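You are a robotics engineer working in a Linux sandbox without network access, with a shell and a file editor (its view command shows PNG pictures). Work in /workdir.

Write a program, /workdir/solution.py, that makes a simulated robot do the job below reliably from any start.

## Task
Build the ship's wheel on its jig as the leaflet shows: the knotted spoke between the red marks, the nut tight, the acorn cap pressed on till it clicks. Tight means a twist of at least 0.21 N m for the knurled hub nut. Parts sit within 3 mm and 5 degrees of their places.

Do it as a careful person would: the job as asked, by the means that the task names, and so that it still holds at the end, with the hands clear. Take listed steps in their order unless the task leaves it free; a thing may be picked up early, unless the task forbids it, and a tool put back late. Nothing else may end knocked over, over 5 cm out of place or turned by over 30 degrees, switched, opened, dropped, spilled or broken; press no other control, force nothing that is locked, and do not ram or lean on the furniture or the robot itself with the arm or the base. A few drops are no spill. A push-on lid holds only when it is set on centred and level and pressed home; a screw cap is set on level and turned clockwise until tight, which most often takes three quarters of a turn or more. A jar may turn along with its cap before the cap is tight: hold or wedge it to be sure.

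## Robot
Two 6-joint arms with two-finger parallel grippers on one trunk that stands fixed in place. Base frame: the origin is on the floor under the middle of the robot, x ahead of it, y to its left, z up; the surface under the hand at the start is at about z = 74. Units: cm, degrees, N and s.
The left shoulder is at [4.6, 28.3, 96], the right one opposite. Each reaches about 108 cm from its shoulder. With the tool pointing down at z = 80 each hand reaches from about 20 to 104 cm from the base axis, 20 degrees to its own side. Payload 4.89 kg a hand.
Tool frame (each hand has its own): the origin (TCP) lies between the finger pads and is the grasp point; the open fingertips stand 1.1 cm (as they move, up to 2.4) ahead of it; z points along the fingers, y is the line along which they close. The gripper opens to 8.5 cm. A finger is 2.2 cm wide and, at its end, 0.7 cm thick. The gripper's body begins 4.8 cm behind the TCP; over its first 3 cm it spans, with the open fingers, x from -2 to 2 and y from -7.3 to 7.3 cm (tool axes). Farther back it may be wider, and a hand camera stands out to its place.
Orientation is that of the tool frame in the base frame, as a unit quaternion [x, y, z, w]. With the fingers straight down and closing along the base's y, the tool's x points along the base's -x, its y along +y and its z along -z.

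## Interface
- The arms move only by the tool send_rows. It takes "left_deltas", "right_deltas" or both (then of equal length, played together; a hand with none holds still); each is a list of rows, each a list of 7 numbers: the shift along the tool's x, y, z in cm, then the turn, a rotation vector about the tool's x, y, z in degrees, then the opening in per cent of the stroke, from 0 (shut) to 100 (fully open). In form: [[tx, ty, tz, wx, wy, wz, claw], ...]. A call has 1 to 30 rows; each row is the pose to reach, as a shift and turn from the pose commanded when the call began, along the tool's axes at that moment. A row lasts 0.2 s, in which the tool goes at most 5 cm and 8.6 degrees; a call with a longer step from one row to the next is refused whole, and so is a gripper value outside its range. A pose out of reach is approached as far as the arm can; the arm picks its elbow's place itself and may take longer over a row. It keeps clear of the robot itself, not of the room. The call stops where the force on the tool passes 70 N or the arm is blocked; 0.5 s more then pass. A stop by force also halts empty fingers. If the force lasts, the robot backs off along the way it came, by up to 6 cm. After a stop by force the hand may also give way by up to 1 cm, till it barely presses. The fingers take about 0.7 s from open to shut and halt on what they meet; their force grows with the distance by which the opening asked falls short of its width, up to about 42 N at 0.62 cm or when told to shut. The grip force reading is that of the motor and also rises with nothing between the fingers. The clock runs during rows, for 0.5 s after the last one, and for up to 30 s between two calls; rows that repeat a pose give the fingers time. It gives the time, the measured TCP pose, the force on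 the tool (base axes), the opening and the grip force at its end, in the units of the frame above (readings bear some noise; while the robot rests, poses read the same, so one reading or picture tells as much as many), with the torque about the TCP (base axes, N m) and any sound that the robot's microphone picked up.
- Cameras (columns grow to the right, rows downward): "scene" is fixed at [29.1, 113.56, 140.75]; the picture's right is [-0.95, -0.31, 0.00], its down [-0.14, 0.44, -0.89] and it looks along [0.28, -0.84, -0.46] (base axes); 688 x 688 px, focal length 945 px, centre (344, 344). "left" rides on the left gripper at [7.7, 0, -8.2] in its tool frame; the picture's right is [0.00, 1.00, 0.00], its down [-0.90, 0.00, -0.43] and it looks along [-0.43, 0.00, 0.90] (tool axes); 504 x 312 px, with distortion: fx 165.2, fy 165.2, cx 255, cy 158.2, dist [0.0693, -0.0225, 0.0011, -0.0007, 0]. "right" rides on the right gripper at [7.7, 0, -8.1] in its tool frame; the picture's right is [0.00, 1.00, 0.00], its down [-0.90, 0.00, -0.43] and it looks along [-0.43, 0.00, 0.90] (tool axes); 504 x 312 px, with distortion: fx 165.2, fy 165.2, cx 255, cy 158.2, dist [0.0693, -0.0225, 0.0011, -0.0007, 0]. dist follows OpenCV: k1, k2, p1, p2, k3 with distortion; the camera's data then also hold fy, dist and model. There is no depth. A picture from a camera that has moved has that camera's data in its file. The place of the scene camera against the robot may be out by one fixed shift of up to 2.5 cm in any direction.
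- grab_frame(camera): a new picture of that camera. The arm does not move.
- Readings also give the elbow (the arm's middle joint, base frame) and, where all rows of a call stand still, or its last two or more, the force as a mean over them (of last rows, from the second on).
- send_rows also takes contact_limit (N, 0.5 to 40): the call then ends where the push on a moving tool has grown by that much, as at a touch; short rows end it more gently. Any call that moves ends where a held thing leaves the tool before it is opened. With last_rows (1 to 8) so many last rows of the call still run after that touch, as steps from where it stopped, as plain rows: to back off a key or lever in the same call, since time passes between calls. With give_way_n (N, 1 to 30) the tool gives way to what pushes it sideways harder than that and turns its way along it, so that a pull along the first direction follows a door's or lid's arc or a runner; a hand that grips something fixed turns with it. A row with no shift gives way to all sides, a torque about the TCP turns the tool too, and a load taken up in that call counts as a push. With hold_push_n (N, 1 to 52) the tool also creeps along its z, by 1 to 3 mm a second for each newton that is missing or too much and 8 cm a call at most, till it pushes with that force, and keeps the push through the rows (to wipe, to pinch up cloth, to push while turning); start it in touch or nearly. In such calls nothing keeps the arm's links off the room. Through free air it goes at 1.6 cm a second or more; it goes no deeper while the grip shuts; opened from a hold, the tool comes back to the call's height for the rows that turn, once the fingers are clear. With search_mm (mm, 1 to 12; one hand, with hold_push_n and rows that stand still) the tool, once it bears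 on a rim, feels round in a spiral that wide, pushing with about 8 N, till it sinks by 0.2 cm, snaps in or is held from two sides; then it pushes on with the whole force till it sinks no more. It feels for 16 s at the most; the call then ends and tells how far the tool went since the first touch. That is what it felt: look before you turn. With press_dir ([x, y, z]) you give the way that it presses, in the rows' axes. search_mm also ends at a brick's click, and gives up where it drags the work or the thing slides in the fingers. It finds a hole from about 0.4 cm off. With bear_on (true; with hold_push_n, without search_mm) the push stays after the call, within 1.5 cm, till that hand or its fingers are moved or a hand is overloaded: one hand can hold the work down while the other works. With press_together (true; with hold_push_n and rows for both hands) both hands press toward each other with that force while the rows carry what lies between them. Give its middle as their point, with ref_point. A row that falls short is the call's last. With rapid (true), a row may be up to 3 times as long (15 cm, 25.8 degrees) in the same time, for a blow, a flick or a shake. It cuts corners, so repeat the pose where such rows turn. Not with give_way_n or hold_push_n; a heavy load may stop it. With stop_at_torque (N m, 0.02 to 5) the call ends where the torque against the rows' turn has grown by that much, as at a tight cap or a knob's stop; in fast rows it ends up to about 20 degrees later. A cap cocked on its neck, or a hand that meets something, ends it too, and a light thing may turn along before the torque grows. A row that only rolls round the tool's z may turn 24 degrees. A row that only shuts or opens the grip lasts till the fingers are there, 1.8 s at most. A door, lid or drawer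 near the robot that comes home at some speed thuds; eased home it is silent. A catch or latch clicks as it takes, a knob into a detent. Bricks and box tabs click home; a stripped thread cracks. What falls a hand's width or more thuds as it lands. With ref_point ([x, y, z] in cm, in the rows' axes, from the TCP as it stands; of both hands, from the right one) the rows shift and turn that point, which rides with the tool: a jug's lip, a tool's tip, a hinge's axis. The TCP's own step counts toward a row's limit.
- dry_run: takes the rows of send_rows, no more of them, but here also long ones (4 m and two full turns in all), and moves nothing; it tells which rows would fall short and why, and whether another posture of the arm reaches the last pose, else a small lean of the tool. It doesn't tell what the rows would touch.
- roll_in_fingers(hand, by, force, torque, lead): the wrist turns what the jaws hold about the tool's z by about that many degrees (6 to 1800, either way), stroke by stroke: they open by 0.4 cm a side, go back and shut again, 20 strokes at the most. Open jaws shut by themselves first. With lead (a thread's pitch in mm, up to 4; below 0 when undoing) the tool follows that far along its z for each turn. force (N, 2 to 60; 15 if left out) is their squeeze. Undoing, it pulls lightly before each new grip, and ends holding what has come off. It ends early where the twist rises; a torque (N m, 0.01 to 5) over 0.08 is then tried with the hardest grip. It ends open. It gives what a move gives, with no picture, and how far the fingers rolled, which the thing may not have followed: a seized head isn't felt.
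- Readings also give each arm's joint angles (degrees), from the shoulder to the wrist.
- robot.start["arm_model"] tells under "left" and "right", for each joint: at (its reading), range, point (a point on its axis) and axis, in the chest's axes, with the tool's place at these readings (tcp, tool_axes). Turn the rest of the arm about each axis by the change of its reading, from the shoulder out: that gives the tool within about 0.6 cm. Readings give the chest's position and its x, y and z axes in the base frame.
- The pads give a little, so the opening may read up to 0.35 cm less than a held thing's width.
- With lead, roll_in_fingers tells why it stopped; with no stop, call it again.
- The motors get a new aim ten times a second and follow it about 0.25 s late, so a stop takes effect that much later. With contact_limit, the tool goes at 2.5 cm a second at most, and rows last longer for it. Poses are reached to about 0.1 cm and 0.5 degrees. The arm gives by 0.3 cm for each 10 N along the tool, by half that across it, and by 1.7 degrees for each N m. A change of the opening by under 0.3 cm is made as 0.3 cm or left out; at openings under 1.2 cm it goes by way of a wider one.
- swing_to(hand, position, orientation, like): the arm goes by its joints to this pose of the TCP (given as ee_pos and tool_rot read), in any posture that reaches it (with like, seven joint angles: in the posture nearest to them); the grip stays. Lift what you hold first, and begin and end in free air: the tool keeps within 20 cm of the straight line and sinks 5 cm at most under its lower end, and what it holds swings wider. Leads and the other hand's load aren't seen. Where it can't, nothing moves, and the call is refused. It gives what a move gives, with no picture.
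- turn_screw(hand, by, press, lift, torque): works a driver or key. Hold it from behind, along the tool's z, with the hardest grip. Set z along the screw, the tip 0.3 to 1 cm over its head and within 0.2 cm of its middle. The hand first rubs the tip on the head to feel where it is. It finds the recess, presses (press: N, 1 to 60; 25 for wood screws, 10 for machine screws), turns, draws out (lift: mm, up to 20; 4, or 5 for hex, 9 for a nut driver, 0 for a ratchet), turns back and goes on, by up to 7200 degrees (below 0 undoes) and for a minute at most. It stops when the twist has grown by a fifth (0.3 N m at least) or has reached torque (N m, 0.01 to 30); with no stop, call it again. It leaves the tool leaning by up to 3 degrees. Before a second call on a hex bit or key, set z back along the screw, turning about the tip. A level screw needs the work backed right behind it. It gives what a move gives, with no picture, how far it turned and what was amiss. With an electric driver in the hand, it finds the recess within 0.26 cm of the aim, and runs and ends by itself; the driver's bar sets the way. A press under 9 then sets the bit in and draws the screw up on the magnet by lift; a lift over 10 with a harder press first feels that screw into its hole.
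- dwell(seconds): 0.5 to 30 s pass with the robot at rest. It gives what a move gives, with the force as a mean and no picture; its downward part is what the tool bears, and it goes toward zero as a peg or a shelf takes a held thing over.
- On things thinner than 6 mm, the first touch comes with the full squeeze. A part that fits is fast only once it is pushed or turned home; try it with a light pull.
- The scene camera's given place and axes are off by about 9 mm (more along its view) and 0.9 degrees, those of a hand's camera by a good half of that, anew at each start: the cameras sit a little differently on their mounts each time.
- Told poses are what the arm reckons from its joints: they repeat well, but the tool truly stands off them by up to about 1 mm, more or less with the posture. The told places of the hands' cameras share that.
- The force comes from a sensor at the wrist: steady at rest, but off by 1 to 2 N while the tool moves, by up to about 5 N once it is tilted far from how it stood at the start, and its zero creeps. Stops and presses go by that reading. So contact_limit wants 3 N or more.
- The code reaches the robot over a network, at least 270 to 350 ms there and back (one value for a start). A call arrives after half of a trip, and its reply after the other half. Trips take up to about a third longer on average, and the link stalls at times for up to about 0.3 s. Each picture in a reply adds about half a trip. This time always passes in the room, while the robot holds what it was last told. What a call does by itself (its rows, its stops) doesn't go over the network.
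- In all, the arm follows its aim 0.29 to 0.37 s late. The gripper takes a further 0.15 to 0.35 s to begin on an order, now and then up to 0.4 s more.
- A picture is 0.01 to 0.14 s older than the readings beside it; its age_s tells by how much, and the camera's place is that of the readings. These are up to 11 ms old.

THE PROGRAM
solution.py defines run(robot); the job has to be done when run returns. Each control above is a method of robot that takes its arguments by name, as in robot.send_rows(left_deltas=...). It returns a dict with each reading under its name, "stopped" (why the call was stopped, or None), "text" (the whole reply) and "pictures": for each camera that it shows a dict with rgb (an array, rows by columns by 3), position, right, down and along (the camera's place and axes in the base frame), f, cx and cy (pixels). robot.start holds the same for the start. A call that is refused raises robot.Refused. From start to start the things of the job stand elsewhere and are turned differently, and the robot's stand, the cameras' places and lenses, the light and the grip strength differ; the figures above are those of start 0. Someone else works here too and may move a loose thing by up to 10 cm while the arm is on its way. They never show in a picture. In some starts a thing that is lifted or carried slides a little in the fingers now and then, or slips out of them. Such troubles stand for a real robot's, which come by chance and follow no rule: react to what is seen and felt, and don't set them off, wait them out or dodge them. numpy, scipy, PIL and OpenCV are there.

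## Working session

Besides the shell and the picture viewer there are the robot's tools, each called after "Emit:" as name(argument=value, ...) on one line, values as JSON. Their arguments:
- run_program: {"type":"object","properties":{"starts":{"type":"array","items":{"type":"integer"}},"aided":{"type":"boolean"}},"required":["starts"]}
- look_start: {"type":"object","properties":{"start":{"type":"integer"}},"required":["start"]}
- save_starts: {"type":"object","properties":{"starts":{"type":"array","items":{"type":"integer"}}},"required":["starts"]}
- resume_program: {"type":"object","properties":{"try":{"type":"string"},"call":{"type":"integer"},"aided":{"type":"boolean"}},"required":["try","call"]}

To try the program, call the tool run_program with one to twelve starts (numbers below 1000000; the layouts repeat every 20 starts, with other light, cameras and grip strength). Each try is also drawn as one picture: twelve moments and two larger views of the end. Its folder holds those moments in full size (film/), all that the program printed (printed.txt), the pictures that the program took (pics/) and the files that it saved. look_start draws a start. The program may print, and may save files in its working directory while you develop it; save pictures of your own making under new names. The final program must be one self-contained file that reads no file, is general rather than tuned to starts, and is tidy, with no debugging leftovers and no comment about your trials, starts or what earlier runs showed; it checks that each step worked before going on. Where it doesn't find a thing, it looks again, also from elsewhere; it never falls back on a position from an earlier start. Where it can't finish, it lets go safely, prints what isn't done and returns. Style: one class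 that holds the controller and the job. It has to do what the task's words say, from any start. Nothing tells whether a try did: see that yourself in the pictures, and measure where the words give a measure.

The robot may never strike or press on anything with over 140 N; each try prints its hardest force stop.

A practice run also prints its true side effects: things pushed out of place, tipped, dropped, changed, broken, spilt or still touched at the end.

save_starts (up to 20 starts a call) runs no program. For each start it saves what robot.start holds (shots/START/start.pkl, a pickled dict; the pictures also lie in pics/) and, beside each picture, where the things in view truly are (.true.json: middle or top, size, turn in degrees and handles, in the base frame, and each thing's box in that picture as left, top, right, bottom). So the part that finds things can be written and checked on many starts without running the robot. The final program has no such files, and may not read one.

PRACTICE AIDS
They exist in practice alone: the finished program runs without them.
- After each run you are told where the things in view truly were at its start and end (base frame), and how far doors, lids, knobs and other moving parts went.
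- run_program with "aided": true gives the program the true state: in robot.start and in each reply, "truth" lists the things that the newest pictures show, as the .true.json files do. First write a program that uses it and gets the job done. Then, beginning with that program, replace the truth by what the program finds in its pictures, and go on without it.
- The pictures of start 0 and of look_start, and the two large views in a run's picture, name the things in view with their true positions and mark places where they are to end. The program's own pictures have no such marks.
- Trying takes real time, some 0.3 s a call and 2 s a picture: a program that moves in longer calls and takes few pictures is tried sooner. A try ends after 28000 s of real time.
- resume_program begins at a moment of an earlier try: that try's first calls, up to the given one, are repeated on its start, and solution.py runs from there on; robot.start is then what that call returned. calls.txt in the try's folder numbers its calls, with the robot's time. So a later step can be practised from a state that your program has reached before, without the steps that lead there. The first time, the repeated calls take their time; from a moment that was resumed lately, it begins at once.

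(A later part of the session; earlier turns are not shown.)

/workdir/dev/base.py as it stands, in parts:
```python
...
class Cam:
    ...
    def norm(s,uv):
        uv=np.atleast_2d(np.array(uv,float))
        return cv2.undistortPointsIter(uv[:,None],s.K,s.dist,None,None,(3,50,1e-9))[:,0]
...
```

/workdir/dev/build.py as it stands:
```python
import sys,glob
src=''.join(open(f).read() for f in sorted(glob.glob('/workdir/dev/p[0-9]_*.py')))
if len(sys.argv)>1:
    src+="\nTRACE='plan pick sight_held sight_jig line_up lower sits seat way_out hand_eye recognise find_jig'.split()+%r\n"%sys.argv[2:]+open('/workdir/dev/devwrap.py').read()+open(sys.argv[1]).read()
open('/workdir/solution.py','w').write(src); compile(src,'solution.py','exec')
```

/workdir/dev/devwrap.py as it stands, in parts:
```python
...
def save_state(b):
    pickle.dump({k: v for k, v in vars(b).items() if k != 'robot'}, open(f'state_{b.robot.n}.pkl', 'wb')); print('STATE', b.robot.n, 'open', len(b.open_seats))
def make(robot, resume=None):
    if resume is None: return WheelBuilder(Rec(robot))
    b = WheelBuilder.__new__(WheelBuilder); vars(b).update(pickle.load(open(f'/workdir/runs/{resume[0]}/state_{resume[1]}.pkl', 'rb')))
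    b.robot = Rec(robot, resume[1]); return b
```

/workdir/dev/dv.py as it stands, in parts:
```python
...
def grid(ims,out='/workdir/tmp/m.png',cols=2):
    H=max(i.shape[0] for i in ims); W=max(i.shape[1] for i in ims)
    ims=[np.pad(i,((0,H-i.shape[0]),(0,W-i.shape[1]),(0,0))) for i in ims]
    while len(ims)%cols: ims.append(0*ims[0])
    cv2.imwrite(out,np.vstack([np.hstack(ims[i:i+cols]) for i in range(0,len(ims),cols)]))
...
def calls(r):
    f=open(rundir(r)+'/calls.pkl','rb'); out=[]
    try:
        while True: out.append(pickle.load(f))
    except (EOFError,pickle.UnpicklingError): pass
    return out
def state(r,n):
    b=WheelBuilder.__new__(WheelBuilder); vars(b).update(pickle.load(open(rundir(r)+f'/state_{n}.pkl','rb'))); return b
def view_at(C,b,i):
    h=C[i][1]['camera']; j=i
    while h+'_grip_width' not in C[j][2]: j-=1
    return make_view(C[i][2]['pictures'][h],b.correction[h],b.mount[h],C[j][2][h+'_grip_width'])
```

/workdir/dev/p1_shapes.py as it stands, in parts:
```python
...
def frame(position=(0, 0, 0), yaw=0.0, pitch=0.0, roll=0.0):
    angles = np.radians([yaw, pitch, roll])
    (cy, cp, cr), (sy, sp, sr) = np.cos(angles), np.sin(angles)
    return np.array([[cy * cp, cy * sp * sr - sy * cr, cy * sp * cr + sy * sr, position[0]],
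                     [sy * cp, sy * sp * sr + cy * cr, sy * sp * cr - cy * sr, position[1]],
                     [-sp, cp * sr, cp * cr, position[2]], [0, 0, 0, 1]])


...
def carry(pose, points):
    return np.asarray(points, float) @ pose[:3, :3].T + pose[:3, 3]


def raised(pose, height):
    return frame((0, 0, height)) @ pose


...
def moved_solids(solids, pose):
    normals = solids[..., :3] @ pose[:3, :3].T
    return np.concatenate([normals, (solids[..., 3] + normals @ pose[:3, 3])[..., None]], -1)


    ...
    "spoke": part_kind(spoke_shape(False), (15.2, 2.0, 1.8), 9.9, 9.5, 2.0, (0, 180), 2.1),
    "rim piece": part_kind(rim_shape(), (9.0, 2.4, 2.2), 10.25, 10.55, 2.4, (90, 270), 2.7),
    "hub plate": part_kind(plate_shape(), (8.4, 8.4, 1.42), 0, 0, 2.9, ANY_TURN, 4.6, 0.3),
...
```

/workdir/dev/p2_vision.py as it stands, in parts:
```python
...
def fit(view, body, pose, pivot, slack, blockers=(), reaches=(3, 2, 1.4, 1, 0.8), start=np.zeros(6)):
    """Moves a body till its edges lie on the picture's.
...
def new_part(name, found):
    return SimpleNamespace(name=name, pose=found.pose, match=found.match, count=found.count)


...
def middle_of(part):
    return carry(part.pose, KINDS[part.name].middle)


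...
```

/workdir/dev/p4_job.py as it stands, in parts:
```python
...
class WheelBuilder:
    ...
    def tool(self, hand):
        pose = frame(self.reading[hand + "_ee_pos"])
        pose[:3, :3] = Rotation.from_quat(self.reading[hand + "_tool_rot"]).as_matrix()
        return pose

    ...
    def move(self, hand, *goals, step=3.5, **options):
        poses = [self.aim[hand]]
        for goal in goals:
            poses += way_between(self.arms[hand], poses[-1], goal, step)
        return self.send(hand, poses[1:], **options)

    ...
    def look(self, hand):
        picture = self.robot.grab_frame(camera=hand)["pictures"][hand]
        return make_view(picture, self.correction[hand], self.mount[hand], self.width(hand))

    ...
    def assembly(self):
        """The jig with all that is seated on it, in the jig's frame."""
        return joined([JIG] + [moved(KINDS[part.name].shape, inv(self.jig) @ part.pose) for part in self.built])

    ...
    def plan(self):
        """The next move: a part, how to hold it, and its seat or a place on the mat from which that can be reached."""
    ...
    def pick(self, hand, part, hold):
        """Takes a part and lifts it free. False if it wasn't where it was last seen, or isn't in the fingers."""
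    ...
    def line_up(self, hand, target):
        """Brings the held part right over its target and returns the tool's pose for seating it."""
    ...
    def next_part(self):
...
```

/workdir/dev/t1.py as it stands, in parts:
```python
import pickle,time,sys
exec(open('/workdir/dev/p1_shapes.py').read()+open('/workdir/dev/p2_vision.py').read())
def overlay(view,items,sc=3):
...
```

```bash
cd /workdir/dev; cat p4_job.py; cat e2.py
```

```text
# ---------------------------------------------------------------- the controller and the job

TILTS = (0, 8, -8, 15, -15, 22, -22, 30, -30, 38, -38)
ROLLS = (0, 5, -5, 10, -10, 15, -15)
NO_WAY = 99.0           # the cost of what can't be done


class WheelBuilder:
    def __init__(self, robot):
        self.robot = robot
        self.reading = robot.start
        self.arms = {hand: arm_links(robot.start, hand) for hand in HANDS}
        self.mount = {hand: inv(self.tool(hand)) @ told_pose(robot.start["pictures"][hand]) for hand in HANDS}
        self.correction = {hand: np.eye(4) for hand in HANDS}
        self.aim = {hand: self.tool(hand) for hand in HANDS}
        self.opening = {hand: STROKE for hand in HANDS}
        self.parked = set()
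        self.jig = None
        self.loose = []         # parts that lie about
        self.built = []         # parts on their seats
        self.vacated = []       # places on the mat from which parts were taken
        self.held = None        # the part in the fingers; its pose is in the tool frame
        self.open_seats = [(step, name, seat) for step, (name, seats) in enumerate(STEPS) for seat in seats]

    # ------------------------------------------------------------ moving

    def tool(self, hand):
        pose = frame(self.reading[hand + "_ee_pos"])
        pose[:3, :3] = Rotation.from_quat(self.reading[hand + "_tool_rot"]).as_matrix()
        return pose

    def width(self, hand):
        return self.reading[hand + "_grip_width"]

    def send(self, hand, poses, **options):
        """Plays these tool poses as rows and returns why they were stopped, if they were."""
        claw = float(np.clip(100 * self.opening[hand] / STROKE, 0, 100))
        for first in range(0, len(poses), 21):
            batch = poses[first:first + 21]
            rows = [[*map(float, to_twist(inv(self.aim[hand]) @ pose)), claw] for pose in batch]
            self.reading = self.robot.send_rows(**{hand + "_deltas": rows}, **options)
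            # The arm ends each call a little off its aim, mostly by chance, so only a share of that is believed.
            miss = to_twist(inv(batch[-1]) @ self.tool(hand))
            astray = self.reading["stopped"] or norm(miss[:3]) > 0.4 or norm(miss[3:]) > 2 or "hold_push_n" in options
            self.aim[hand] = batch[-1] @ from_twist(miss if astray else 0.3 * miss)
            if self.reading["stopped"]:
                break
        return self.reading["stopped"]

    def move(self, hand, *goals, step=3.5, **options):
        poses = [self.aim[hand]]
        for goal in goals:
            poses += way_between(self.arms[hand], poses[-1], goal, step)
        return self.send(hand, poses[1:], **options)

    def set_fingers(self, hand, opening):
        self.opening[hand] = opening
        self.send(hand, [self.aim[hand]])

    def obstacles(self, but=None):
        jig = carry(self.jig, JIG_POINTS)
        return np.vstack([jig] + [points_of(part) for part in self.built + self.loose if part is not but])

    def travel(self, hand, goal):
        """Takes a hand and what it holds to a goal, over whatever stands in the way."""
        self.park(HANDS[hand == "left"])
        self.parked.discard(hand)
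        arm, start = self.arms[hand], self.aim[hand]
        way = [pulled_in(arm, pose) for pose in way_between(arm, start, goal, 2.0 if self.held else 4.0)]
        if self.jig is not None:
            load = hand_points(max(self.width(hand), self.opening[hand]))
            load = np.vstack([load, points_of(self.held)]) if self.held else load
            top = height_map(self.obstacles(), 1.2)
            swept = [(pose, carry(pose, load)) for pose in way_between(arm, start, goal, 0.8)]
            heights = [pose[2, 3] + lack for pose, points in swept for lack in [(top(points) + 0.9 - points[:, 2]).max()]
                       if lack > 0.4]
            if heights:
                way = [pulled_in(arm, raised(pose, max(max(heights) - pose[2, 3], 0))) for pose in [start] + way]
                if way[0][2, 3] > start[2, 3] + 0.1 and self.move(hand, way[0]):
                    return False
                way = way[1:] + ([way[-1], way[-1], goal] if way[-1][2, 3] > goal[2, 3] + 0.1 else [])
        return not self.move(hand, *way, step=4.2)

    def park(self, hand):
        if hand not in self.parked:
            self.parked.add(hand)
            side = self.arms[hand].base + (46, 0, 8)
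            here = self.tool(hand)
            self.move(hand, pulled_in(self.arms[hand], raised(here, max(TABLE + 20 - here[2, 3], 0))), frame(side) @ DOWN)

    # ------------------------------------------------------------ looking

    def look(self, hand):
        picture = self.robot.grab_frame(camera=hand)["pictures"][hand]
        return make_view(picture, self.correction[hand], self.mount[hand], self.width(hand))

    def viewpoint(self, hand, spot, yaw, tilt, distance):
        """The tool pose that has a spot in the clear upper part of its picture."""
        tool = frame(yaw=yaw, pitch=-tilt) @ DOWN
        sight = carry(tool @ frame(), self.mount[hand][:3, :3] @ (0, -0.15, 0.99))
        return frame(spot - distance * sight - carry(tool, self.mount[hand][:3, 3])) @ tool

    def find_jig(self):
        near = np.array([75, 0, TABLE + TRAY + JIG_HEIGHT])
        for hand, spot in product(HANDS, ((0, 0, 0), (-10, 0, 0), (0, 15, 0), (0, -15, 0), (10, 0, 0))):
            self.travel(hand, pulled_in(self.arms[hand], self.viewpoint(hand, near + spot, 0, 12, 36)))
            self.jig = find_jig(self.look(hand), near, 36)
            if self.jig is not None:
                return hand
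        raise RuntimeError("the jig isn't to be seen")

    def calibrate(self, hand):
        """Finds how the camera really sits on the hand, from views of the jig that differ in turn and tilt."""
        arm, centre = self.arms[hand], self.jig[:3, 3]
        bearing = posture(arm, frame(centre) @ DOWN)[2]
        views = [(yaw, self.viewpoint(hand, centre, bearing + yaw, tilt, 23))
                 for yaw, tilt in product(range(-120, 121, 30), (-30, -15, 0, 15, 30))]
        views = [(yaw, pose) for yaw, pose in views if can_reach(arm, pose) and pose[2, 3] > centre[2] + STUD_TOP + 3]
        chosen = [min(views, key=lambda view: abs(view[0]))]
        while len(chosen) < 6:
            chosen.append(max(views, key=lambda view: min(
                norm(view[1][:3, :3] - other[:3, :3]) + 2 * norm(view[1][:3, 2] - other[:3, 2]) for _, other in chosen)))
        sightings = []
        for _, pose in sorted(chosen, key=lambda view: view[0]):
            self.travel(hand, pose)
            view = self.look(hand)
            spans = (span(1.5, 0.3), span(1.5, 0.3), span(1.2, 0.6), [0], [0], [0])
            found = search(view, JIG, self.jig, self.jig, (1, 1, 1, 1, 1, 1), spans)
            if found.match > 0.45:
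                sightings.append((view, found.pose))
        if len(sightings) < 4:
            raise RuntimeError(f"the {hand} camera doesn't show the jig clearly")
        self.correction[hand], self.jig, _ = hand_eye(sightings)

    def assembly(self):
        """The jig with all that is seated on it, in the jig's frame."""
        return joined([JIG] + [moved(KINDS[part.name].shape, inv(self.jig) @ part.pose) for part in self.built])

    def sight_jig(self, view, blockers=()):
        """The jig as this very view has it, which is free of the arm's and the camera's errors."""
        return fit(view, self.assembly(), self.jig, self.jig, (0.2, 0.2, 0.1, 0.15, 0.15, 0.3), blockers)

    def missing(self):
        wanted = [name for _, name, _ in self.open_seats]
        return {name for name in wanted if wanted.count(name) > sum(part.name == name for part in self.loose)}

    def survey(self):
        """Looks over the mat, from one place after another, till the parts still needed are found."""
        spots = [(-3, 25), (-3, -25), (8, 27), (8, -27), (-11, 18), (-11, -18), (-11, 33), (-11, -33), (11, 16), (11, -16)]
        for x, y in spots:
            if not self.missing():
                break
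            spot = carry(self.jig, (x, y, 0))
            options = [(hand, self.viewpoint(hand, spot, 0, tilt, 25)) for tilt in (-10, 0, 10, 20, 30)
                       for hand in sorted(HANDS, key=lambda hand: norm(self.arms[hand].base - spot))[:1]]
            hand, pose = next((option for option in options if can_reach(self.arms[option[0]], option[1])), options[-1])
            self.opening[hand] = STROKE
            self.travel(hand, pulled_in(self.arms[hand], pose))
            self.take_stock(self.look(hand))

    def take_stock(self, view):
        blockers = [moved_solids(self.assembly().solids, self.jig)]
        for part in recognise(view, self.jig, {name for _, name, _ in self.open_seats}, blockers):
            rivals = [other for other in self.loose if overlap(part, other)]
            if all(part.match * part.count > other.match * other.count for other in rivals):
                self.loose = without(self.loose, *rivals) + [part]

    # ------------------------------------------------------------ planning

    def pick_ups(self, part):
        """The ways to take a part where it lies, each with its cost."""
        kind, ways = KINDS[part.name], []
        others = self.obstacles(but=part)
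        others = others[norm(others - middle_of(part), axis=1) < 16]
        for hand, turn, tilt in product(HANDS, kind.grip_turns, TILTS):
            for roll in ROLLS:
                hold = grip(part.name, turn, tilt, roll)
                tool = part.pose @ hold.before
                if can_reach(self.arms[hand], tool, raised(tool, 3)):
                    room = hand_room(tool, hold.opening, others) if len(others) else 1.0
                    if room > -0.3:
                        cost = abs(tilt) / 10 + abs(roll) / 3 + 12 * max(0.5 - room, 0)
                        cost += norm(self.arms[hand].base - tool[:3, 3]) / 50 + abs(posture(self.arms[hand], tool)[1]) / 300
                        ways.append(SimpleNamespace(hand=hand, hold=hold, cost=cost))
                    break
        return ways

    def put_downs(self, name, target, hover, upright=False):
        """The ways to hold a part on a target pose, each with its cost."""
        kind, ways = KINDS[name], []
        others = self.obstacles()
        others = others[norm(others - carry(target, kind.middle), axis=1) < 16]
        for hand, turn, tilt in product(HANDS, kind.grip_turns, TILTS[:1] if upright else TILTS):
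            hold = grip(name, turn, tilt)
            tool = target @ hold.after
            if can_reach(self.arms[hand], tool, raised(tool, hover)):
                beside = others[norm(others[:, :2] - target[:2, 3], axis=1) > 1] if kind.is_round else others
                if not len(beside) or hand_room(tool, hold.opening, beside) > 0:
                    cost = abs(posture(self.arms[hand], tool)[1]) / 300 + 1.5 * (turn == 180 and not kind.is_round)
                    ways.append(SimpleNamespace(hand=hand, hold=hold, cost=cost))
        return ways

    @staticmethod
    def best_pair(name, pick_ups, put_downs):
        pairs = [SimpleNamespace(cost=up.cost + down.cost, hand=up.hand, hold=up.hold, spin=up.hold.turn - down.hold.turn)
                 for up, down in product(pick_ups, put_downs) if up.hand == down.hand and up.hold.tilt == down.hold.tilt
                 and (KINDS[name].is_round or up.hold.turn == down.hold.turn)]
        return min(pairs, key=lambda pair: pair.cost, default=SimpleNamespace(cost=NO_WAY))

    def plan(self):
        """The next move: a part, how to hold it, and its seat or a place on the mat from which that can be reached."""
        step, name, _ = self.open_seats[0]
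        parts = [part for part in self.loose if part.name == name]
        seats = [entry for entry in self.open_seats if entry[1] == name]
        if not parts:
            return None
        ups = [self.pick_ups(part) for part in parts]
        downs = [self.put_downs(name, self.jig @ seat, KINDS[name].hover, name in ("nut", "cap")) for _, _, seat in seats]
        moves = [[self.best_pair(name, up, down) for down in downs] for up in ups]
        costs = np.array([[min(move.cost, 20) - 30 * (entry[0] == step) for move, entry in zip(row, seats)] for row in moves])
        matched = [(i, j) for i, j in zip(*linear_sum_assignment(costs)) if seats[j][0] == step]
        i, j = min(matched, key=lambda pair: costs[pair])
        move = moves[i][j]
        if move.cost < NO_WAY:
            move.part, move.entry, move.target = parts[i], seats[j], self.jig @ seats[j][2] @ frame(yaw=-move.spin)
            return move
        return None

    # ------------------------------------------------------------ handling parts

    def pick(self, hand, part, hold):
        """Takes a part and lifts it free. False if it wasn't where it was last seen, or isn't in the fingers."""
        kind = KINDS[part.name]
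        self.opening[hand] = hold.opening
        self.travel(hand, part.pose @ hold.before @ frame((0, 0, -3.5)))
        self.loose = without(self.loose, part)
        blockers = [moved_solids(self.assembly().solids, self.jig)] + solids_of(self.loose)
        found = fit_lying(self.look(hand), part.name, part.pose, blockers=blockers)
        if found.match < 0.5:
            return False
        goal = found.pose @ hold.before
        self.move(hand, goal @ frame((0, 0, -kind.height - 0.3)))
        self.move(hand, goal, step=0.4, contact_limit=8)
        if self.tool(hand)[2, 3] > goal[2, 3] + 0.7:
            self.move(hand, goal @ frame((0, 0, -3.5)))
            return False
        self.set_fingers(hand, 0)
        if abs(self.width(hand) - kind.grip_width + 0.15) > 0.4:
            self.set_fingers(hand, hold.opening)
            self.move(hand, goal @ frame((0, 0, -3.5)))
            return False
        self.held = SimpleNamespace(name=part.name, pose=inv(self.tool(hand)) @ goal @ inv(hold.after))
        self.vacated.append(middle_of(part))
        aside = self.way_out(new_part(part.name, found))
        here = self.aim[hand]
        way = [raised(here, 0.9), frame(aside) @ raised(here, 0.9)] if aside.any() else []
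        return not self.move(hand, *way, pulled_in(self.arms[hand], frame(aside) @ raised(here, 3)), step=0.7)

    def way_out(self, part):
        """The least level shift that takes a part out from under the handles of the wheel."""
        over = [points_of(other) for other in self.built]
        beside = [points_of(other) for other in self.loose]
        own = points_of(part)[:, :2]
        if not over or norm(middle_of(part)[:2] - self.jig[:2, 3]) < JIG_RADIUS:
            return np.zeros(3)
        over, beside = (cKDTree(np.vstack(points)[:, :2]) for points in (over, over + beside))
        shifts = [np.zeros(3)] + [polar(r, a) for r in (0.7, 1.4, 2.1, 2.8) for a in range(0, 360, 30)]
        outward = middle_of(part) - self.jig[:3, 3]
        shifts = [shift for shift in shifts if shift @ outward >= 0]
        return max(shifts, key=lambda shift: min(over.query(own + shift[:2])[0].min(), 0.8)
                   + min(beside.query(own + shift[:2])[0].min(), 0.5) - 0.05 * norm(shift))

    def sight_held(self, view):
        """Measures how the part sits in the fingers, in which it may have slid or swung."""
        kind = KINDS[self.held.name]
        pivot = view.tool @ frame((0, 0, FINGER_TIP - 0.8))
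        spans = (span(0.9, 0.15), [0], span(0.6, 0.2), [0], span(12, 3), [0])
        found = search(view, kind.shape, view.tool @ self.held.pose, pivot, (0.3, 0.1, 0.15, 0.7, 3, 0.7), spans)
        if found.match > 0.4:
            self.held.pose = inv(view.tool) @ found.pose
        return found

    def line_up(self, hand, target):
        """Brings the held part right over its target and returns the tool's pose for seating it."""
        kind = KINDS[self.held.name]
        in_jig = inv(self.jig) @ target
        goal = target @ inv(self.held.pose)
        if not self.travel(hand, raised(goal, kind.hover)):
            return None
        for _ in range(3):
            view = self.look(hand)
            if self.sight_held(view).match <= 0.4:
                return None
            jig = self.sight_jig(view, [moved_solids(kind.shape.solids, view.tool @ self.held.pose)])
            goal = jig.pose @ in_jig @ inv(self.held.pose)
            error = to_twist(inv(view.tool) @ raised(goal, kind.hover))
            self.move(hand, raised(goal, kind.hover))
            if norm(error[:3]) < 0.3 and norm(error[3:]) < 1.5:
                break
        return goal

    def lower(self, hand, goal):
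        """Lowers the held part till it bears on something and returns how far above the goal that is."""
        self.move(hand, raised(goal, -0.5), step=0.16, contact_limit=9)
        if self.tool(hand)[2, 3] > goal[2, 3] + 0.3:
            down = [float(x) for x in -self.aim[hand][2, :3]]
            self.send(hand, [self.aim[hand]] * 5, hold_push_n=10, search_mm=2.5, press_dir=down)
        return self.tool(hand)[2, 3] - goal[2, 3]

    def release(self, hand):
        self.set_fingers(hand, self.width(hand) + 1.0)
        self.held = None
        self.move(hand, self.aim[hand] @ frame((0, 0, -3.5)), step=1.0)

    def seat(self, hand, target):
        """Lowers the held part into its seat, lets go, and checks that it sits there."""
        name = self.held.name
        for _ in range(3):
            goal = self.line_up(hand, target)
            if goal is None:
                return False
            if self.lower(hand, goal) < 0.3:
                break
            self.move(hand, raised(goal, KINDS[name].hover), step=1.0)
        else:
            raise RuntimeError(f"the {name} doesn't go into its seat")
        self.release(hand)
        return self.sits(self.look(hand), name, target)

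    def sits(self, view, name, target):
        kind = KINDS[name]
        jig = self.sight_jig(view, [moved_solids(kind.shape.solids, target)]).pose
        expected = jig @ inv(self.jig) @ target
        found = fit(view, kind.shape, expected, expected @ frame(kind.middle), (0.3, 0.3, 0.3, 2, 2, 2),
                    [moved_solids(self.assembly().solids, jig)])
        error = norm(carry(found.pose, kind.points) - carry(expected, kind.points), axis=1).max()
        found.pose = self.jig @ inv(jig) @ found.pose
        self.built.append(new_part(name, found))
        return found.match > 0.4 and error < 0.3

    # ------------------------------------------------------------ the job

    def prepare(self):
        first = self.find_jig()
        for hand in sorted(HANDS, key=lambda hand: hand != first):
            self.calibrate(hand)
        self.survey()

    def next_part(self):
        move = self.plan()
        if move is None:
            raise RuntimeError("no plan")
        if not self.pick(move.hand, move.part, move.hold):
            self.survey()
            return
        if not self.seat(move.hand, move.target):
            raise RuntimeError("not seated")
        self.open_seats = without(self.open_seats, move.entry)


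def run(robot):
    WheelBuilder(robot).build()
def run(robot):
    b = make(robot, ('004_start0',119)); b.aim={h:b.tool(h) for h in HANDS}
    while b.open_seats[0][1]!='nut':
        b.next_part(); save_state(b)
```

```bash
cd /workdir; ls runs; tail -30 runs/006*/printed.txt | cut -c1-260; tail -30 runs/006*/calls.txt | cut -c1-200; ls runs/006*
```

```text
002_start0
003_start0
004_start0
005_start0
006_start0
007_start0
  #209 send_rows r n=5  [84.01, -28.66, 80.74] F [0.5, 0.5, -0.7] M [-0.09, 0.06, -0.02] w 2.56 41.7 q7 90.0 t 471.9  
pick(right) -> True 22s
  #210 send_rows r n=2  [84.08, -28.66, 86.59] F [0.5, 0.6, -0.6] M [-0.09, 0.05, -0.01] w 2.56 42.2 q7 90.0 t 473.3  
  #211 send_rows r n=21  [68.85, 9.21, 86.4] F [0.7, -0.2, -0.3] M [0.02, 0.08, -0.01] w 2.56 41.6 q7 21.6 t 478.5  
  #212 send_rows r n=6  [66.64, 14.64, 82.5] F [0.9, 0.5, -0.6] M [-0.09, 0.11, -0.01] w 2.56 41.5 q7 11.6 t 480.7  
  #213 grab_frame
sight_held() -> {pose=[70.52 4.82 80.01 y112.3 l0.4] match=0.60 count=81}
sight_jig() -> {pose=[70.48 4.88 76.62 y-0.2 l0.2] match=0.60 count=738}
  #214 send_rows r n=1  [66.62, 14.71, 82.6] F [0.5, 0.7, -0.3] M [-0.11, 0.05, 0.02] w 2.56 41.6 q7 11.6 t 482.6  
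line_up(right) -> [66.57 14.70 79.98 y22.1 l0.3] 14s
  #215 send_rows r n=20 {'contact_limit': 9} [66.61, 14.72, 80.62] F [0.4, 0.5, 0.6] M [-0.07, 0.05, 0.01] w 2.56 41.9 q7 11.6 t 487.0 stopped in row 17 (right hand): the force on the tool changed by as mu 
  #216 send_rows r n=5 {'hold_push_n': 10, 'search_mm': 2.5, 'press_dir': [0.001147318268690725, -0.0058927707936419, 0.9999819792942102]} [66.48, 14.66, 79.93] F [0.8, 0.7, 1.1] M [-0.1, 0.15, -0.01] w 2.56 41.7 q7 12.1 t 490.0 stopped in row 5 (right hand): 
lower(right) -> -0.05 28s
  #217 send_rows r n=1  [66.48, 14.66, 79.93] F [1.2, 0.4, 0.0] M [-0.06, 0.15, -0.01] w 3.56 0.0 q7 12.1 t 491.6  
  #218 send_rows r n=4  [66.53, 14.68, 83.4] F [0.8, 0.5, -0.2] M [-0.09, 0.11, -0.02] w 3.56 0.1 q7 12.0 t 493.4  
  #219 grab_frame
sight_jig() -> {pose=[70.50 4.87 76.62 y-0.2 l0.1] match=0.65 count=839}
sits(rim piece) -> False
seat(right) -> False 50s
Traceback (most recent call last):
  File "solution.py", line 1164, in run
    b.next_part(); save_state(b)
    ~~~~~~~~~~~^^
  File "solution.py", line 1105, in next_part
    raise RuntimeError("not seated")
RuntimeError: not seated
190 426.2 s send_rows
191 428.2 s send_rows
192 429.4 s send_rows
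193 434.6 s send_rows
194 439.2 s send_rows
195 439.5 s grab_frame
196 441.1 s send_rows
197 444.5 s send_rows
198 448.5 s send_rows
199 450.0 s send_rows
200 451.8 s send_rows
201 452.2 s grab_frame
202 457.9 s send_rows
203 460.6 s send_rows
204 464.0 s send_rows
205 464.3 s grab_frame
206 465.8 s send_rows
207 468.2 s send_rows
208 469.9 s send_rows
209 471.9 s send_rows
210 473.3 s send_rows
211 478.5 s send_rows
212 480.7 s send_rows
213 481.1 s grab_frame
214 482.6 s send_rows
215 487.0 s send_rows
216 490.0 s send_rows
217 491.6 s send_rows
218 493.4 s send_rows
219 493.8 s grab_frame
calls.pkl
calls.txt
film
film.png
pics
printed.txt
solution.py
state_134.pkl
state_150.pkl
state_168.pkl
state_185.pkl
state_201.pkl
```

View /workdir/start0/pics/000_scene.png

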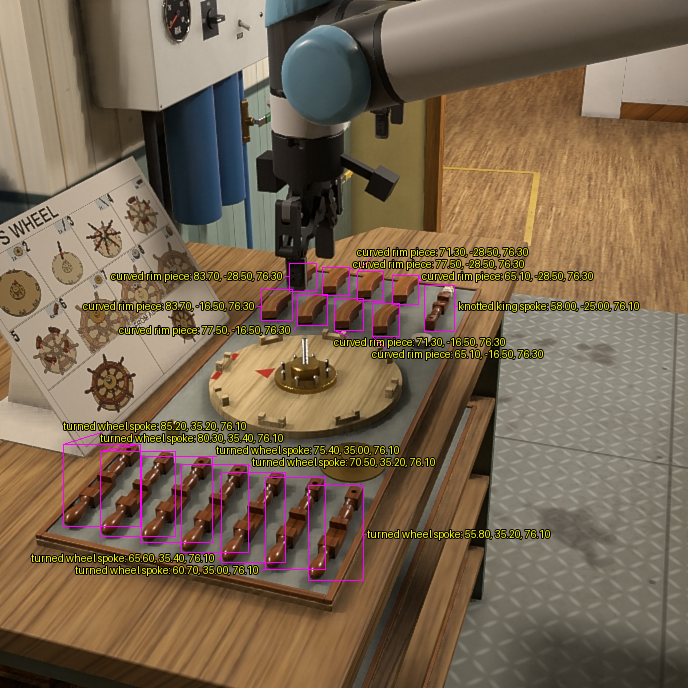

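```bash
cd /workdir/dev; python3 - <<'E'
s=open('p4_job.py').read()
old=s[s.index("        found = fit(view, kind.shape, expected, expected @ frame(kind.middle), (0.3"):s.index("    # ------------------------------------------------------------ the job")]
new='''        pivot, blockers = expected @ frame(kind.middle), [moved_solids(self.assembly().solids, jig)]
        spin = 1e-3 if kind.is_round else 2
        level = fit(view, kind.shape, expected, pivot, (0.3, 0.3, 0.02, 0.2, 0.2, spin), blockers)
        free = fit(view, kind.shape, expected, pivot, (0.3, 0.3, 0.3, 2, 2, spin), blockers)
        shifts = [carry(found.pose, kind.points) - carry(expected, kind.points) for found in (level, free)]
        print("   sits", level.match, free.match, norm(shifts[0], axis=1).max(), shifts[1][:, 2].min(), shifts[1][:, 2].max())
        level.pose = self.jig @ inv(jig) @ level.pose
        self.built.append(new_part(name, level))
        proud = shifts[1][:, 2].max() > 0.3 and free.match > level.match + 0.1
        return level.match > 0.4 and norm(shifts[0], axis=1).max() < 0.28 and not proud

'''
s=s.replace(old,new)
open('p4_job.py','w').write(s)
s=open('p1_shapes.py').read()
s=s.replace('10.25, 10.55, 2.4, (90, 270)','10.25, 10.55, 2.5, (90, 270)')
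open('p1_shapes.py','w').write(s)
E
cat > e4.py <<'E'
def run(robot):
    b = make(robot, ('006_start0',201))
    while b.open_seats[0][1]!='nut':
        b.next_part(); save_state(b)
E
python3 build.py e4.py
```

```text
(no output)
```

Emit:
resume_program(try="006_start0", call=201, aided=true)

```text
start 0: the program ran to its end; ended at 739 s after 135 calls; force stops 0; side effects: none; picture: runs/008_start0/film.png
truly, at the start (base frame, cm): knotted king spoke middle [58.0, -25.0, 76.1], turned -90.0 degrees; turned wheel spoke middle [55.8, 35.2, 76.1], turned 90.0 degrees; turned wheel spoke middle [60.7, 35.0, 76.1], turned 90.0 degrees; turned wheel spoke middle [65.6, 35.4, 76.1], turned 90.0 degrees; turned wheel spoke middle [70.5, 35.2, 76.1], turned 90.0 degrees; turned wheel spoke middle [75.4, 35.0, 76.1], turned 90.0 degrees; turned wheel spoke middle [80.3, 35.4, 76.1], turned 90.0 degrees; turned wheel spoke middle [85.2, 35.2, 76.1], turned 90.0 degrees; curved rim piece middle [83.7, -16.5, 76.3], turned 0.0 degrees; curved rim piece middle [83.7, -28.5, 76.3], turned 0.0 degrees; curved rim piece middle [77.5, -16.5, 76.3], turned 0.0 degrees; curved rim piece middle [77.5, -28.5, 76.3], turned 0.0 degrees; curved rim piece middle [71.3, -16.5, 76.3], turned 0.0 degrees; curved rim piece middle [71.3, -28.5, 76.3], turned 0.0 degrees; curved rim piece middle [65.1, -16.5, 76.3], turned 0.0 degrees; curved rim piece middle [65.1, -28.5, 76.3], turned 0.0 degrees
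truly, at the end (base frame, cm): knotted king spoke middle [80.4, 5.0, 78.3], turned 0.0 degrees; turned wheel spoke middle [77.5, -2.0, 78.3], turned -45.0 degrees; turned wheel spoke middle [77.5, 11.9, 78.3], turned 45.0 degrees; turned wheel spoke middle [70.5, 14.8, 78.3], turned 90.0 degrees; turned wheel spoke middle [63.5, -2.0, 78.3], turned -135.0 degrees; turned wheel spoke middle [70.5, -4.9, 78.3], turned -90.0 degrees; turned wheel spoke middle [63.5, 12.0, 78.3], turned 135.0 degrees; turned wheel spoke middle [60.6, 5.0, 78.3], turned 180.0 degrees; curved rim piece middle [79.9, 1.1, 78.5], turned -23.0 degrees; curved rim piece middle [66.6, 14.5, 78.5], turned 112.0 degrees; curved rim piece middle [74.5, -4.5, 78.5], turned -67.0 degrees; curved rim piece middle [74.4, 14.5, 78.5], turned 68.0 degrees; curved rim piece middle [66.6, -4.6, 78.5], turned -113.0 degrees; curved rim piece middle [61.0, 1.0, 78.5], turned -157.0 degrees; curved rim piece middle [80.0, 8.9, 78.5], turned 22.0 degrees; curved rim piece middle [61.0, 8.9, 78.5], turned 158.0 degrees

STATE 320 open 3
plan() -> {cost=1.40 hand=left hold={opening=3.90 turn=300 tilt=0 roll=0} spin=-30 part={name=hub plate pose=[58.55 20.74 75.15 y-0.0 l0.1] match=0.75 count=144} entry=(4, hub plate, [0.00 0.00 2.60 y-0.0 l0.0]) target=[70.53 4.86 79.20 y29.8 l0.0]}
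  #321 send_rows r n=19  [51.8, -41.79, 104.19] F [1.1, 0.4, 0.0] M [-0.05, 0.15, -0.02] w 3.53 0.0 q7 -16.5 t 707.7  
  #322 send_rows l n=8  [58.52, 20.69, 81.45] F [-0.3, 0.0, -0.1] M [-0.04, -0.04, 0.03] w 3.89 0.0 q7 -51.5 t 710.3  
  #323 grab_frame
  #324 send_rows l n=1  [58.53, 20.79, 79.7] F [0.1, -0.6, 0.1] M [0.06, 0.01, 0.04] w 3.89 0.1 q7 -51.7 t 712.1  
  #325 send_rows l n=5 {'contact_limit': 8} [58.53, 20.82, 78.03] F [0.1, 0.0, 0.0] M [-0.03, 0.02, 0.03] w 3.89 0.0 q7 -51.7 t 714.1  
  #326 send_rows l n=1  [58.52, 20.82, 78.03] F [-0.3, -0.4, 0.4] M [-0.04, 0.02, 0.04] w 2.88 41.6 q7 -51.6 t 715.9  
way_out() -> [1.05 1.82 0.  ]
  #327 send_rows l n=8  [59.58, 22.6, 80.97] F [0.2, -0.2, -2.0] M [0.0, 0.05, 0.01] w 2.88 41.9 q7 -53.6 t 718.5  
pick(left) -> True 18s
  #328 send_rows l n=2  [59.6, 22.6, 86.9] F [0.1, -0.1, -2.0] M [0.01, 0.04, 0.02] w 2.88 42.1 q7 -53.6 t 719.9  
  #329 send_rows l n=14  [70.43, 4.83, 86.73] F [0.1, 0.1, -1.9] M [-0.04, 0.02, 0.04] w 2.88 41.5 q7 -10.7 t 723.7  
  #330 grab_frame
sight_held() -> {pose=[70.43 4.76 83.79 y29.6 l1.1] match=0.63 count=106}
sight_jig() -> {pose=[70.56 4.94 76.50 y-0.1 l0.1] match=0.72 count=1185}
  #331 send_rows l n=1  [70.57, 4.95, 86.58] F [0.0, -0.2, -2.0] M [0.01, 0.01, 0.03] w 2.88 42.1 q7 -10.8 t 725.9  
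line_up(left) -> [70.66 4.98 82.03 y-30.0 l0.7] 9s
  #332 send_rows l n=21 {'contact_limit': 9} [70.6, 4.94, 83.3] F [-0.4, -0.3, -1.6] M [0.02, -0.05, 0.04] w 2.88 42.3 q7 -10.8 t 731.1  
  #333 send_rows l n=11 {'contact_limit': 9} [70.63, 4.95, 82.01] F [-0.6, -0.2, 0.6] M [-0.03, -0.01, 0.03] w 2.88 41.8 q7 -10.9 t 734.5 stopped in row 11 (left hand): the force on the tool changed by as muc 
lower(left) -> -0.02 16s
  #334 send_rows l n=1  [70.63, 4.95, 82.01] F [0.0, 0.0, 0.1] M [-0.02, -0.01, 0.04] w 3.92 0.1 q7 -10.8 t 736.1  
  #335 send_rows l n=4  [70.69, 4.93, 85.52] F [-0.4, 0.2, -0.8] M [-0.03, -0.02, 0.01] w 3.92 0.1 q7 -10.9 t 737.9  
  #336 grab_frame
sight_jig() -> {pose=[70.57 4.95 76.49 y-0.2 l0.1] match=0.70 count=1142}
   sits 0.642570972442627 0.6151211857795715 0.05650744023148599 -0.014523448361188684 0.05309096558862336
sits(hub plate) -> True
seat(left) -> True 33s
STATE 336 open 2
```

```bash
cd /workdir; grep -E "sits|lower|line_up|sight_held|STATE|plan" runs/008*/printed.txt | cut -c1-230; grep -E "contact_limit': 9|search" runs/008*/printed.txt | cut -c1-330 | sed 's/press_dir[^}]*//'
```

```text
plan() -> {cost=1.96 hand=right hold={opening=3.50 turn=270 tilt=0 roll=0} spin=0 part={name=rim piece pose=[73.45 -28.66 75.19 y-0.2 l0.0] match=0.89 count=105} entry=(2, rim piece, [0.00 0.00 0.80 y112.5 l0.0]) target=[70.53 4.8
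sight_held() -> {pose=[70.53 4.84 80.02 y112.1 l0.6] match=0.62 count=77}
line_up(right) -> [66.61 14.77 80.09 y22.2 l0.4] 14s
lower(right) -> -0.14 15s
   sits 0.6318278312683105 0.6299999952316284 0.1345078670315883 -0.06036089282189039 0.024866536498890923
sits(rim piece) -> True
STATE 218 open 10
plan() -> {cost=1.85 hand=right hold={opening=3.50 turn=90 tilt=0 roll=0} spin=0 part={name=rim piece pose=[67.30 -16.67 75.19 y-0.4 l0.0] match=0.92 count=108} entry=(2, rim piece, [0.00 0.00 0.80 y-67.5 l0.0]) target=[70.53 4.86
sight_held() -> {pose=[70.49 4.77 79.94 y-66.9 l0.9] match=0.63 count=89}
line_up(right) -> [74.53 -4.86 79.90 y21.6 l0.9] 7s
lower(right) -> -0.05 13s
   sits 0.7515743970870972 0.7782354950904846 0.06261845404064757 -0.04288454904762773 0.06559829633921765
sits(rim piece) -> True
STATE 232 open 9
plan() -> {cost=1.97 hand=right hold={opening=3.50 turn=270 tilt=0 roll=0} spin=0 part={name=rim piece pose=[61.08 -28.65 75.19 y-0.2 l0.1] match=0.97 count=116} entry=(2, rim piece, [0.00 0.00 0.80 y-157.5 l0.0]) target=[70.53 4.
sight_held() -> {pose=[70.52 4.75 80.15 y-157.7 l0.2] match=0.65 count=81}
line_up(right) -> [60.69 0.87 80.02 y112.4 l0.3] 15s
lower(right) -> -0.06 12s
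   sits 0.8244319558143616 0.8256389498710632 0.06669975748117402 -0.08590266990717055 0.00020185105034897788
sits(rim piece) -> True
STATE 247 open 8
plan() -> {cost=1.89 hand=right hold={opening=3.50 turn=90 tilt=0 roll=0} spin=0 part={name=rim piece pose=[54.94 -16.62 75.19 y-0.5 l0.0] match=0.98 count=105} entry=(2, rim piece, [0.00 0.00 0.80 y22.5 l0.0]) target=[70.53 4.86 
sight_held() -> {pose=[70.57 4.75 80.08 y23.2 l0.5] match=0.78 count=90}
line_up(right) -> [80.23 8.82 80.10 y111.5 l0.8] 12s
lower(right) -> -0.11 13s
   sits 0.8339416980743408 0.8827559947967529 0.03324078201961417 -0.1450778938892796 -0.055796970399541124
sits(rim piece) -> True
STATE 261 open 7
plan() -> {cost=1.69 hand=right hold={opening=3.50 turn=270 tilt=0 roll=0} spin=0 part={name=rim piece pose=[54.88 -28.62 75.20 y-0.1 l0.1] match=1.00 count=111} entry=(3, rim piece, [0.00 0.00 0.80 y157.5 l0.0]) target=[70.53 4.8
sight_held() -> {pose=[70.48 4.69 79.88 y156.9 l0.6] match=0.76 count=81}
line_up(right) -> [60.73 9.03 80.03 y67.5 l0.4] 14s
lower(right) -> -0.04 11s
   sits 0.8406391739845276 0.8227747082710266 0.06675049616034753 -0.01565110673494985 0.014183128021983293
sits(rim piece) -> True
STATE 277 open 6
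plan() -> {cost=1.86 hand=right hold={opening=3.50 turn=90 tilt=0 roll=0} spin=0 part={name=rim piece pose=[61.10 -16.62 75.19 y-0.4 l0.1] match=0.88 count=110} entry=(3, rim piece, [0.00 0.00 0.80 y-112.5 l0.0]) target=[70.53 4.8
sight_held() -> {pose=[70.41 4.77 80.05 y-111.8 l0.3] match=0.70 count=90}
line_up(right) -> [66.44 -4.82 80.04 y-23.6 l0.3] 11s
lower(right) -> -0.08 12s
   sits 0.7784103751182556 0.7924289107322693 0.048239579273685634 -0.07117717366756438 -0.008006183762731212
sits(rim piece) -> True
STATE 291 open 5
plan() -> {cost=1.98 hand=right hold={opening=3.50 turn=270 tilt=0 roll=0} spin=0 part={name=rim piece pose=[67.27 -28.63 75.19 y-0.1 l0.1] match=0.82 count=106} entry=(3, rim piece, [0.00 0.00 0.80 y67.5 l0.0]) target=[70.53 4.86
sight_held() -> {pose=[70.38 4.94 80.08 y67.1 l0.2] match=0.86 count=81}
line_up(right) -> [74.69 14.64 79.99 y-22.6 l0.1] 15s
lower(right) -> -0.08 13s
   sits 0.8569835424423218 0.8311443328857422 0.0706199684863656 -0.06338014441755035 -0.056556537821663255
sits(rim piece) -> True
STATE 306 open 4
plan() -> {cost=2.11 hand=right hold={opening=3.50 turn=90 tilt=0 roll=0} spin=0 part={name=rim piece pose=[73.50 -16.67 75.20 y-0.3 l0.0] match=0.83 count=105} entry=(3, rim piece, [0.00 0.00 0.80 y-22.5 l0.0]) target=[70.53 4.86
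sight_held() -> {pose=[70.48 4.85 80.08 y-22.6 l0.2] match=0.66 count=88}
line_up(right) -> [80.25 0.87 80.03 y67.2 l0.3] 9s
lower(right) -> -0.05 14s
   sits 0.8569286465644836 0.8434780240058899 0.044859198267858266 -0.08737041529120404 -0.05577643104578556
sits(rim piece) -> True
STATE 320 open 3
plan() -> {cost=1.40 hand=left hold={opening=3.90 turn=300 tilt=0 roll=0} spin=-30 part={name=hub plate pose=[58.55 20.74 75.15 y-0.0 l0.1] match=0.75 count=144} entry=(4, hub plate, [0.00 0.00 2.60 y-0.0 l0.0]) target=[70.53 4.86
sight_held() -> {pose=[70.43 4.76 83.79 y29.6 l1.1] match=0.63 count=106}
line_up(left) -> [70.66 4.98 82.03 y-30.0 l0.7] 9s
lower(left) -> -0.02 16s
   sits 0.642570972442627 0.6151211857795715 0.05650744023148599 -0.014523448361188684 0.05309096558862336
sits(hub plate) -> True
STATE 336 open 2
  #215 send_rows r n=20 {'contact_limit': 9} [66.64, 14.78, 79.95] F [-0.7, -0.4, 6.4] M [-0.21, 0.09, -0.03] w 2.56 42.2 q7 11.4 t 487.4  
  #229 send_rows r n=21 {'contact_limit': 9} [74.6, -4.84, 79.85] F [1.0, 0.5, 0.7] M [-0.07, 0.09, 0.0] w 2.56 42.5 q7 -3.0 t 514.7 stopped in row 21 (right hand): the force on the tool changed by as mu 
  #244 send_rows r n=21 {'contact_limit': 9} [60.77, 0.86, 79.96] F [1.0, 1.0, 0.7] M [-0.11, 0.12, 0.02] w 2.56 41.6 q7 -85.5 t 546.7 stopped in row 21 (right hand): the force on the tool changed by as mu 
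  #258 send_rows r n=21 {'contact_limit': 9} [80.3, 8.85, 79.99] F [-0.4, -0.5, 5.0] M [0.05, 0.15, 0.08] w 2.56 42.1 q7 -85.6 t 573.8  
  #274 send_rows r n=20 {'contact_limit': 9} [60.77, 9.03, 79.99] F [1.1, 0.1, 1.2] M [0.0, 0.12, 0.01] w 2.56 42.4 q7 -34.8 t 609.3 stopped in row 20 (right hand): the force on the tool changed by as mu 
  #288 send_rows r n=20 {'contact_limit': 9} [66.44, -4.83, 79.96] F [1.0, 0.0, 1.1] M [-0.03, 0.18, 0.01] w 2.56 42.2 q7 44.3 t 638.1 stopped in row 20 (right hand): the force on the tool changed by as mu 
  #303 send_rows r n=20 {'contact_limit': 9} [74.62, 14.67, 79.91] F [1.1, 0.0, 7.2] M [-0.11, 0.42, 0.01] w 2.56 41.4 q7 53.3 t 668.5  
  #317 send_rows r n=20 {'contact_limit': 9} [80.23, 0.89, 79.98] F [-0.5, -0.3, 7.6] M [-0.05, 0.17, 0.0] w 2.56 41.4 q7 -46.3 t 697.6  
  #332 send_rows l n=21 {'contact_limit': 9} [70.6, 4.94, 83.3] F [-0.4, -0.3, -1.6] M [0.02, -0.05, 0.04] w 2.88 42.3 q7 -10.8 t 731.1  
  #333 send_rows l n=11 {'contact_limit': 9} [70.63, 4.95, 82.01] F [-0.6, -0.2, 0.6] M [-0.03, -0.01, 0.03] w 2.88 41.8 q7 -10.9 t 734.5 stopped in row 11 (left hand): the force on the tool changed by as muc 
```

View /workdir/runs/008_start0/film.png

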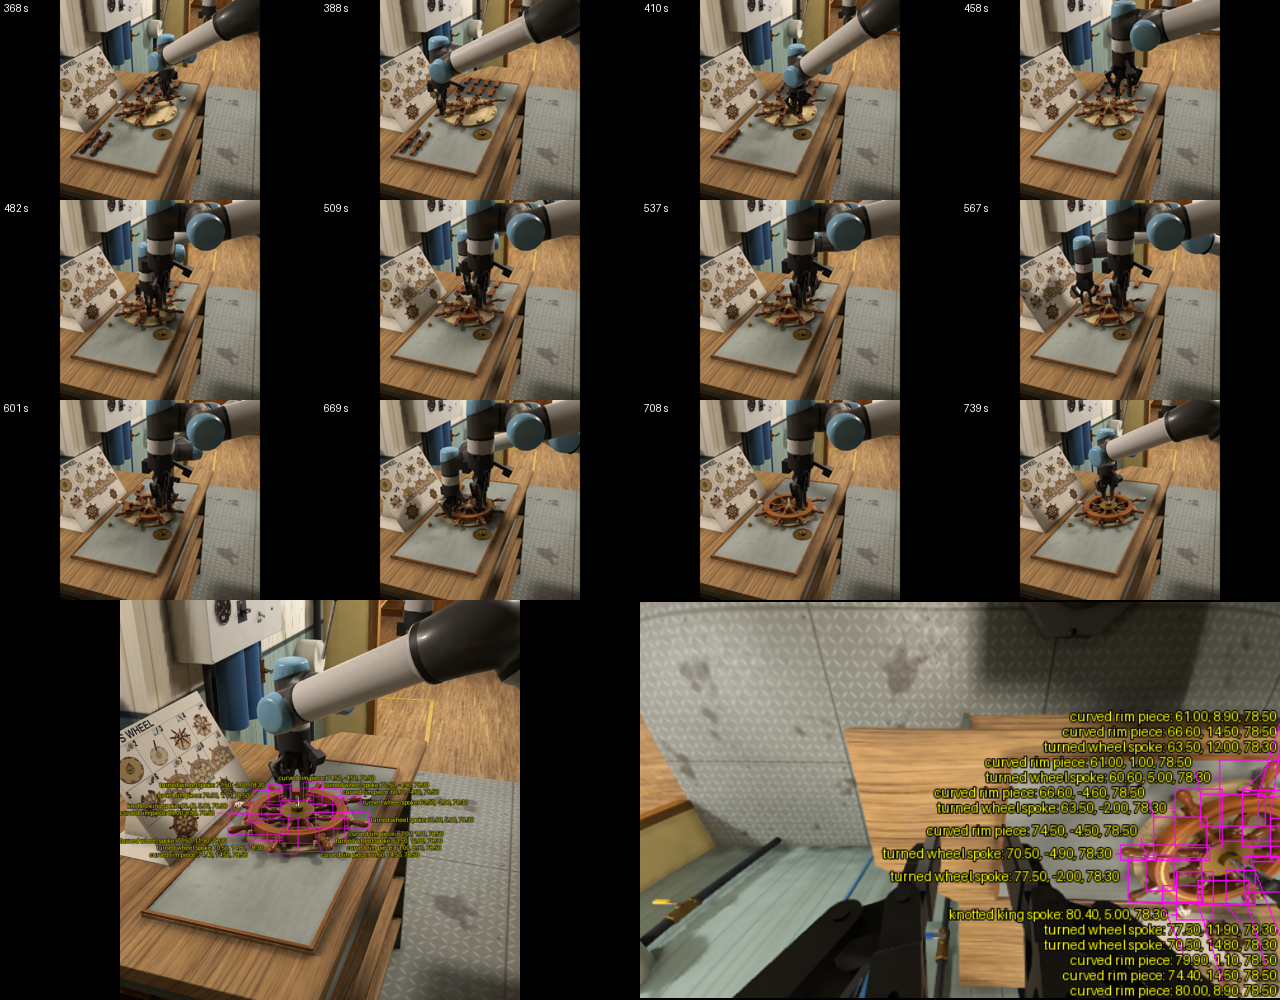

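```bash
cd /workdir/dev; rm -f ../tmp/m.png; python3 - <<'E'
from dv import *
C=calls(8); b=state(8,336)
ims=[]
for n in (330,336):
    v=view_at(C,b,n-201)
    im=cv2.resize(np.clip(v.rgb[40:250,130:380],0,255).astype(np.uint8),None,fx=3,fy=3,interpolation=cv2.INTER_CUBIC)[:,:,::-1]
    ims.append(im)
grid(ims)
print([(p.name,middle_of(p),p.match) for p in b.loose])
E
```

```text
[('nut', array([ 58.05, -12.56,  75.79]), 0.7537789940834045), ('cap', array([83.  , 21.5 , 76.27]), 1.0)]
```

View /workdir/tmp/m.png

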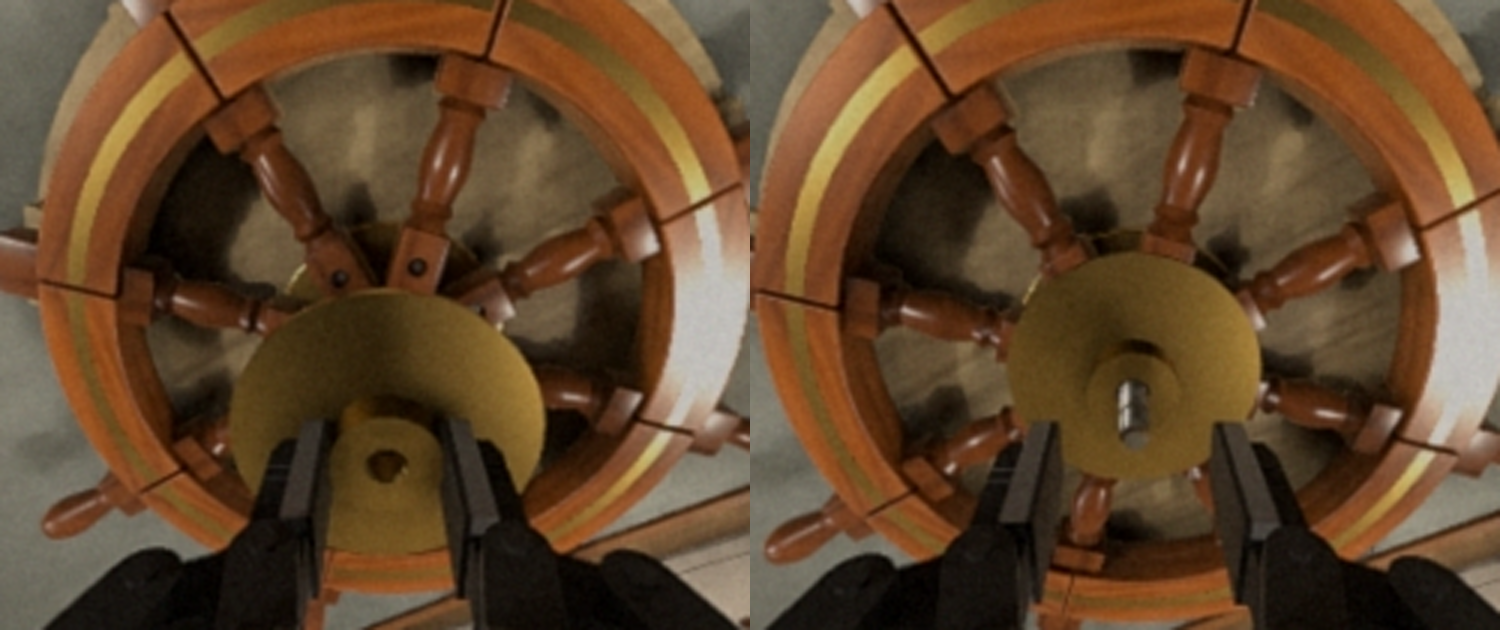

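```bash
cd /workdir/dev; cat > e5.py <<'E'
def run(robot):
    b = make(robot, ('008_start0',336))
    m=b.plan(); h=m.hand
    b.pick(h,m.part,m.hold)
    goal=b.line_up(h,m.target); b.goal=goal; b.h=h; b.m=m
    save_state(b)
    b.move(h, raised(goal,-0.3), step=0.16, contact_limit=6)
    print('height',b.tool(h)[2,3]-goal[2,3])
    b.look(h)
    save_state(b)
    for i in range(3):
        r=b.robot.roll_in_fingers(hand=h,by=180,lead=1.25,torque=0.28)
        b.reading=r
        print(r['text'][-900:]); print('height',b.tool(h)[2,3]-goal[2,3])
        b.look(h)
    print(r.keys()); print(r.get('truth'))
E
python3 build.py e5.py
```

```text
(no output)
```

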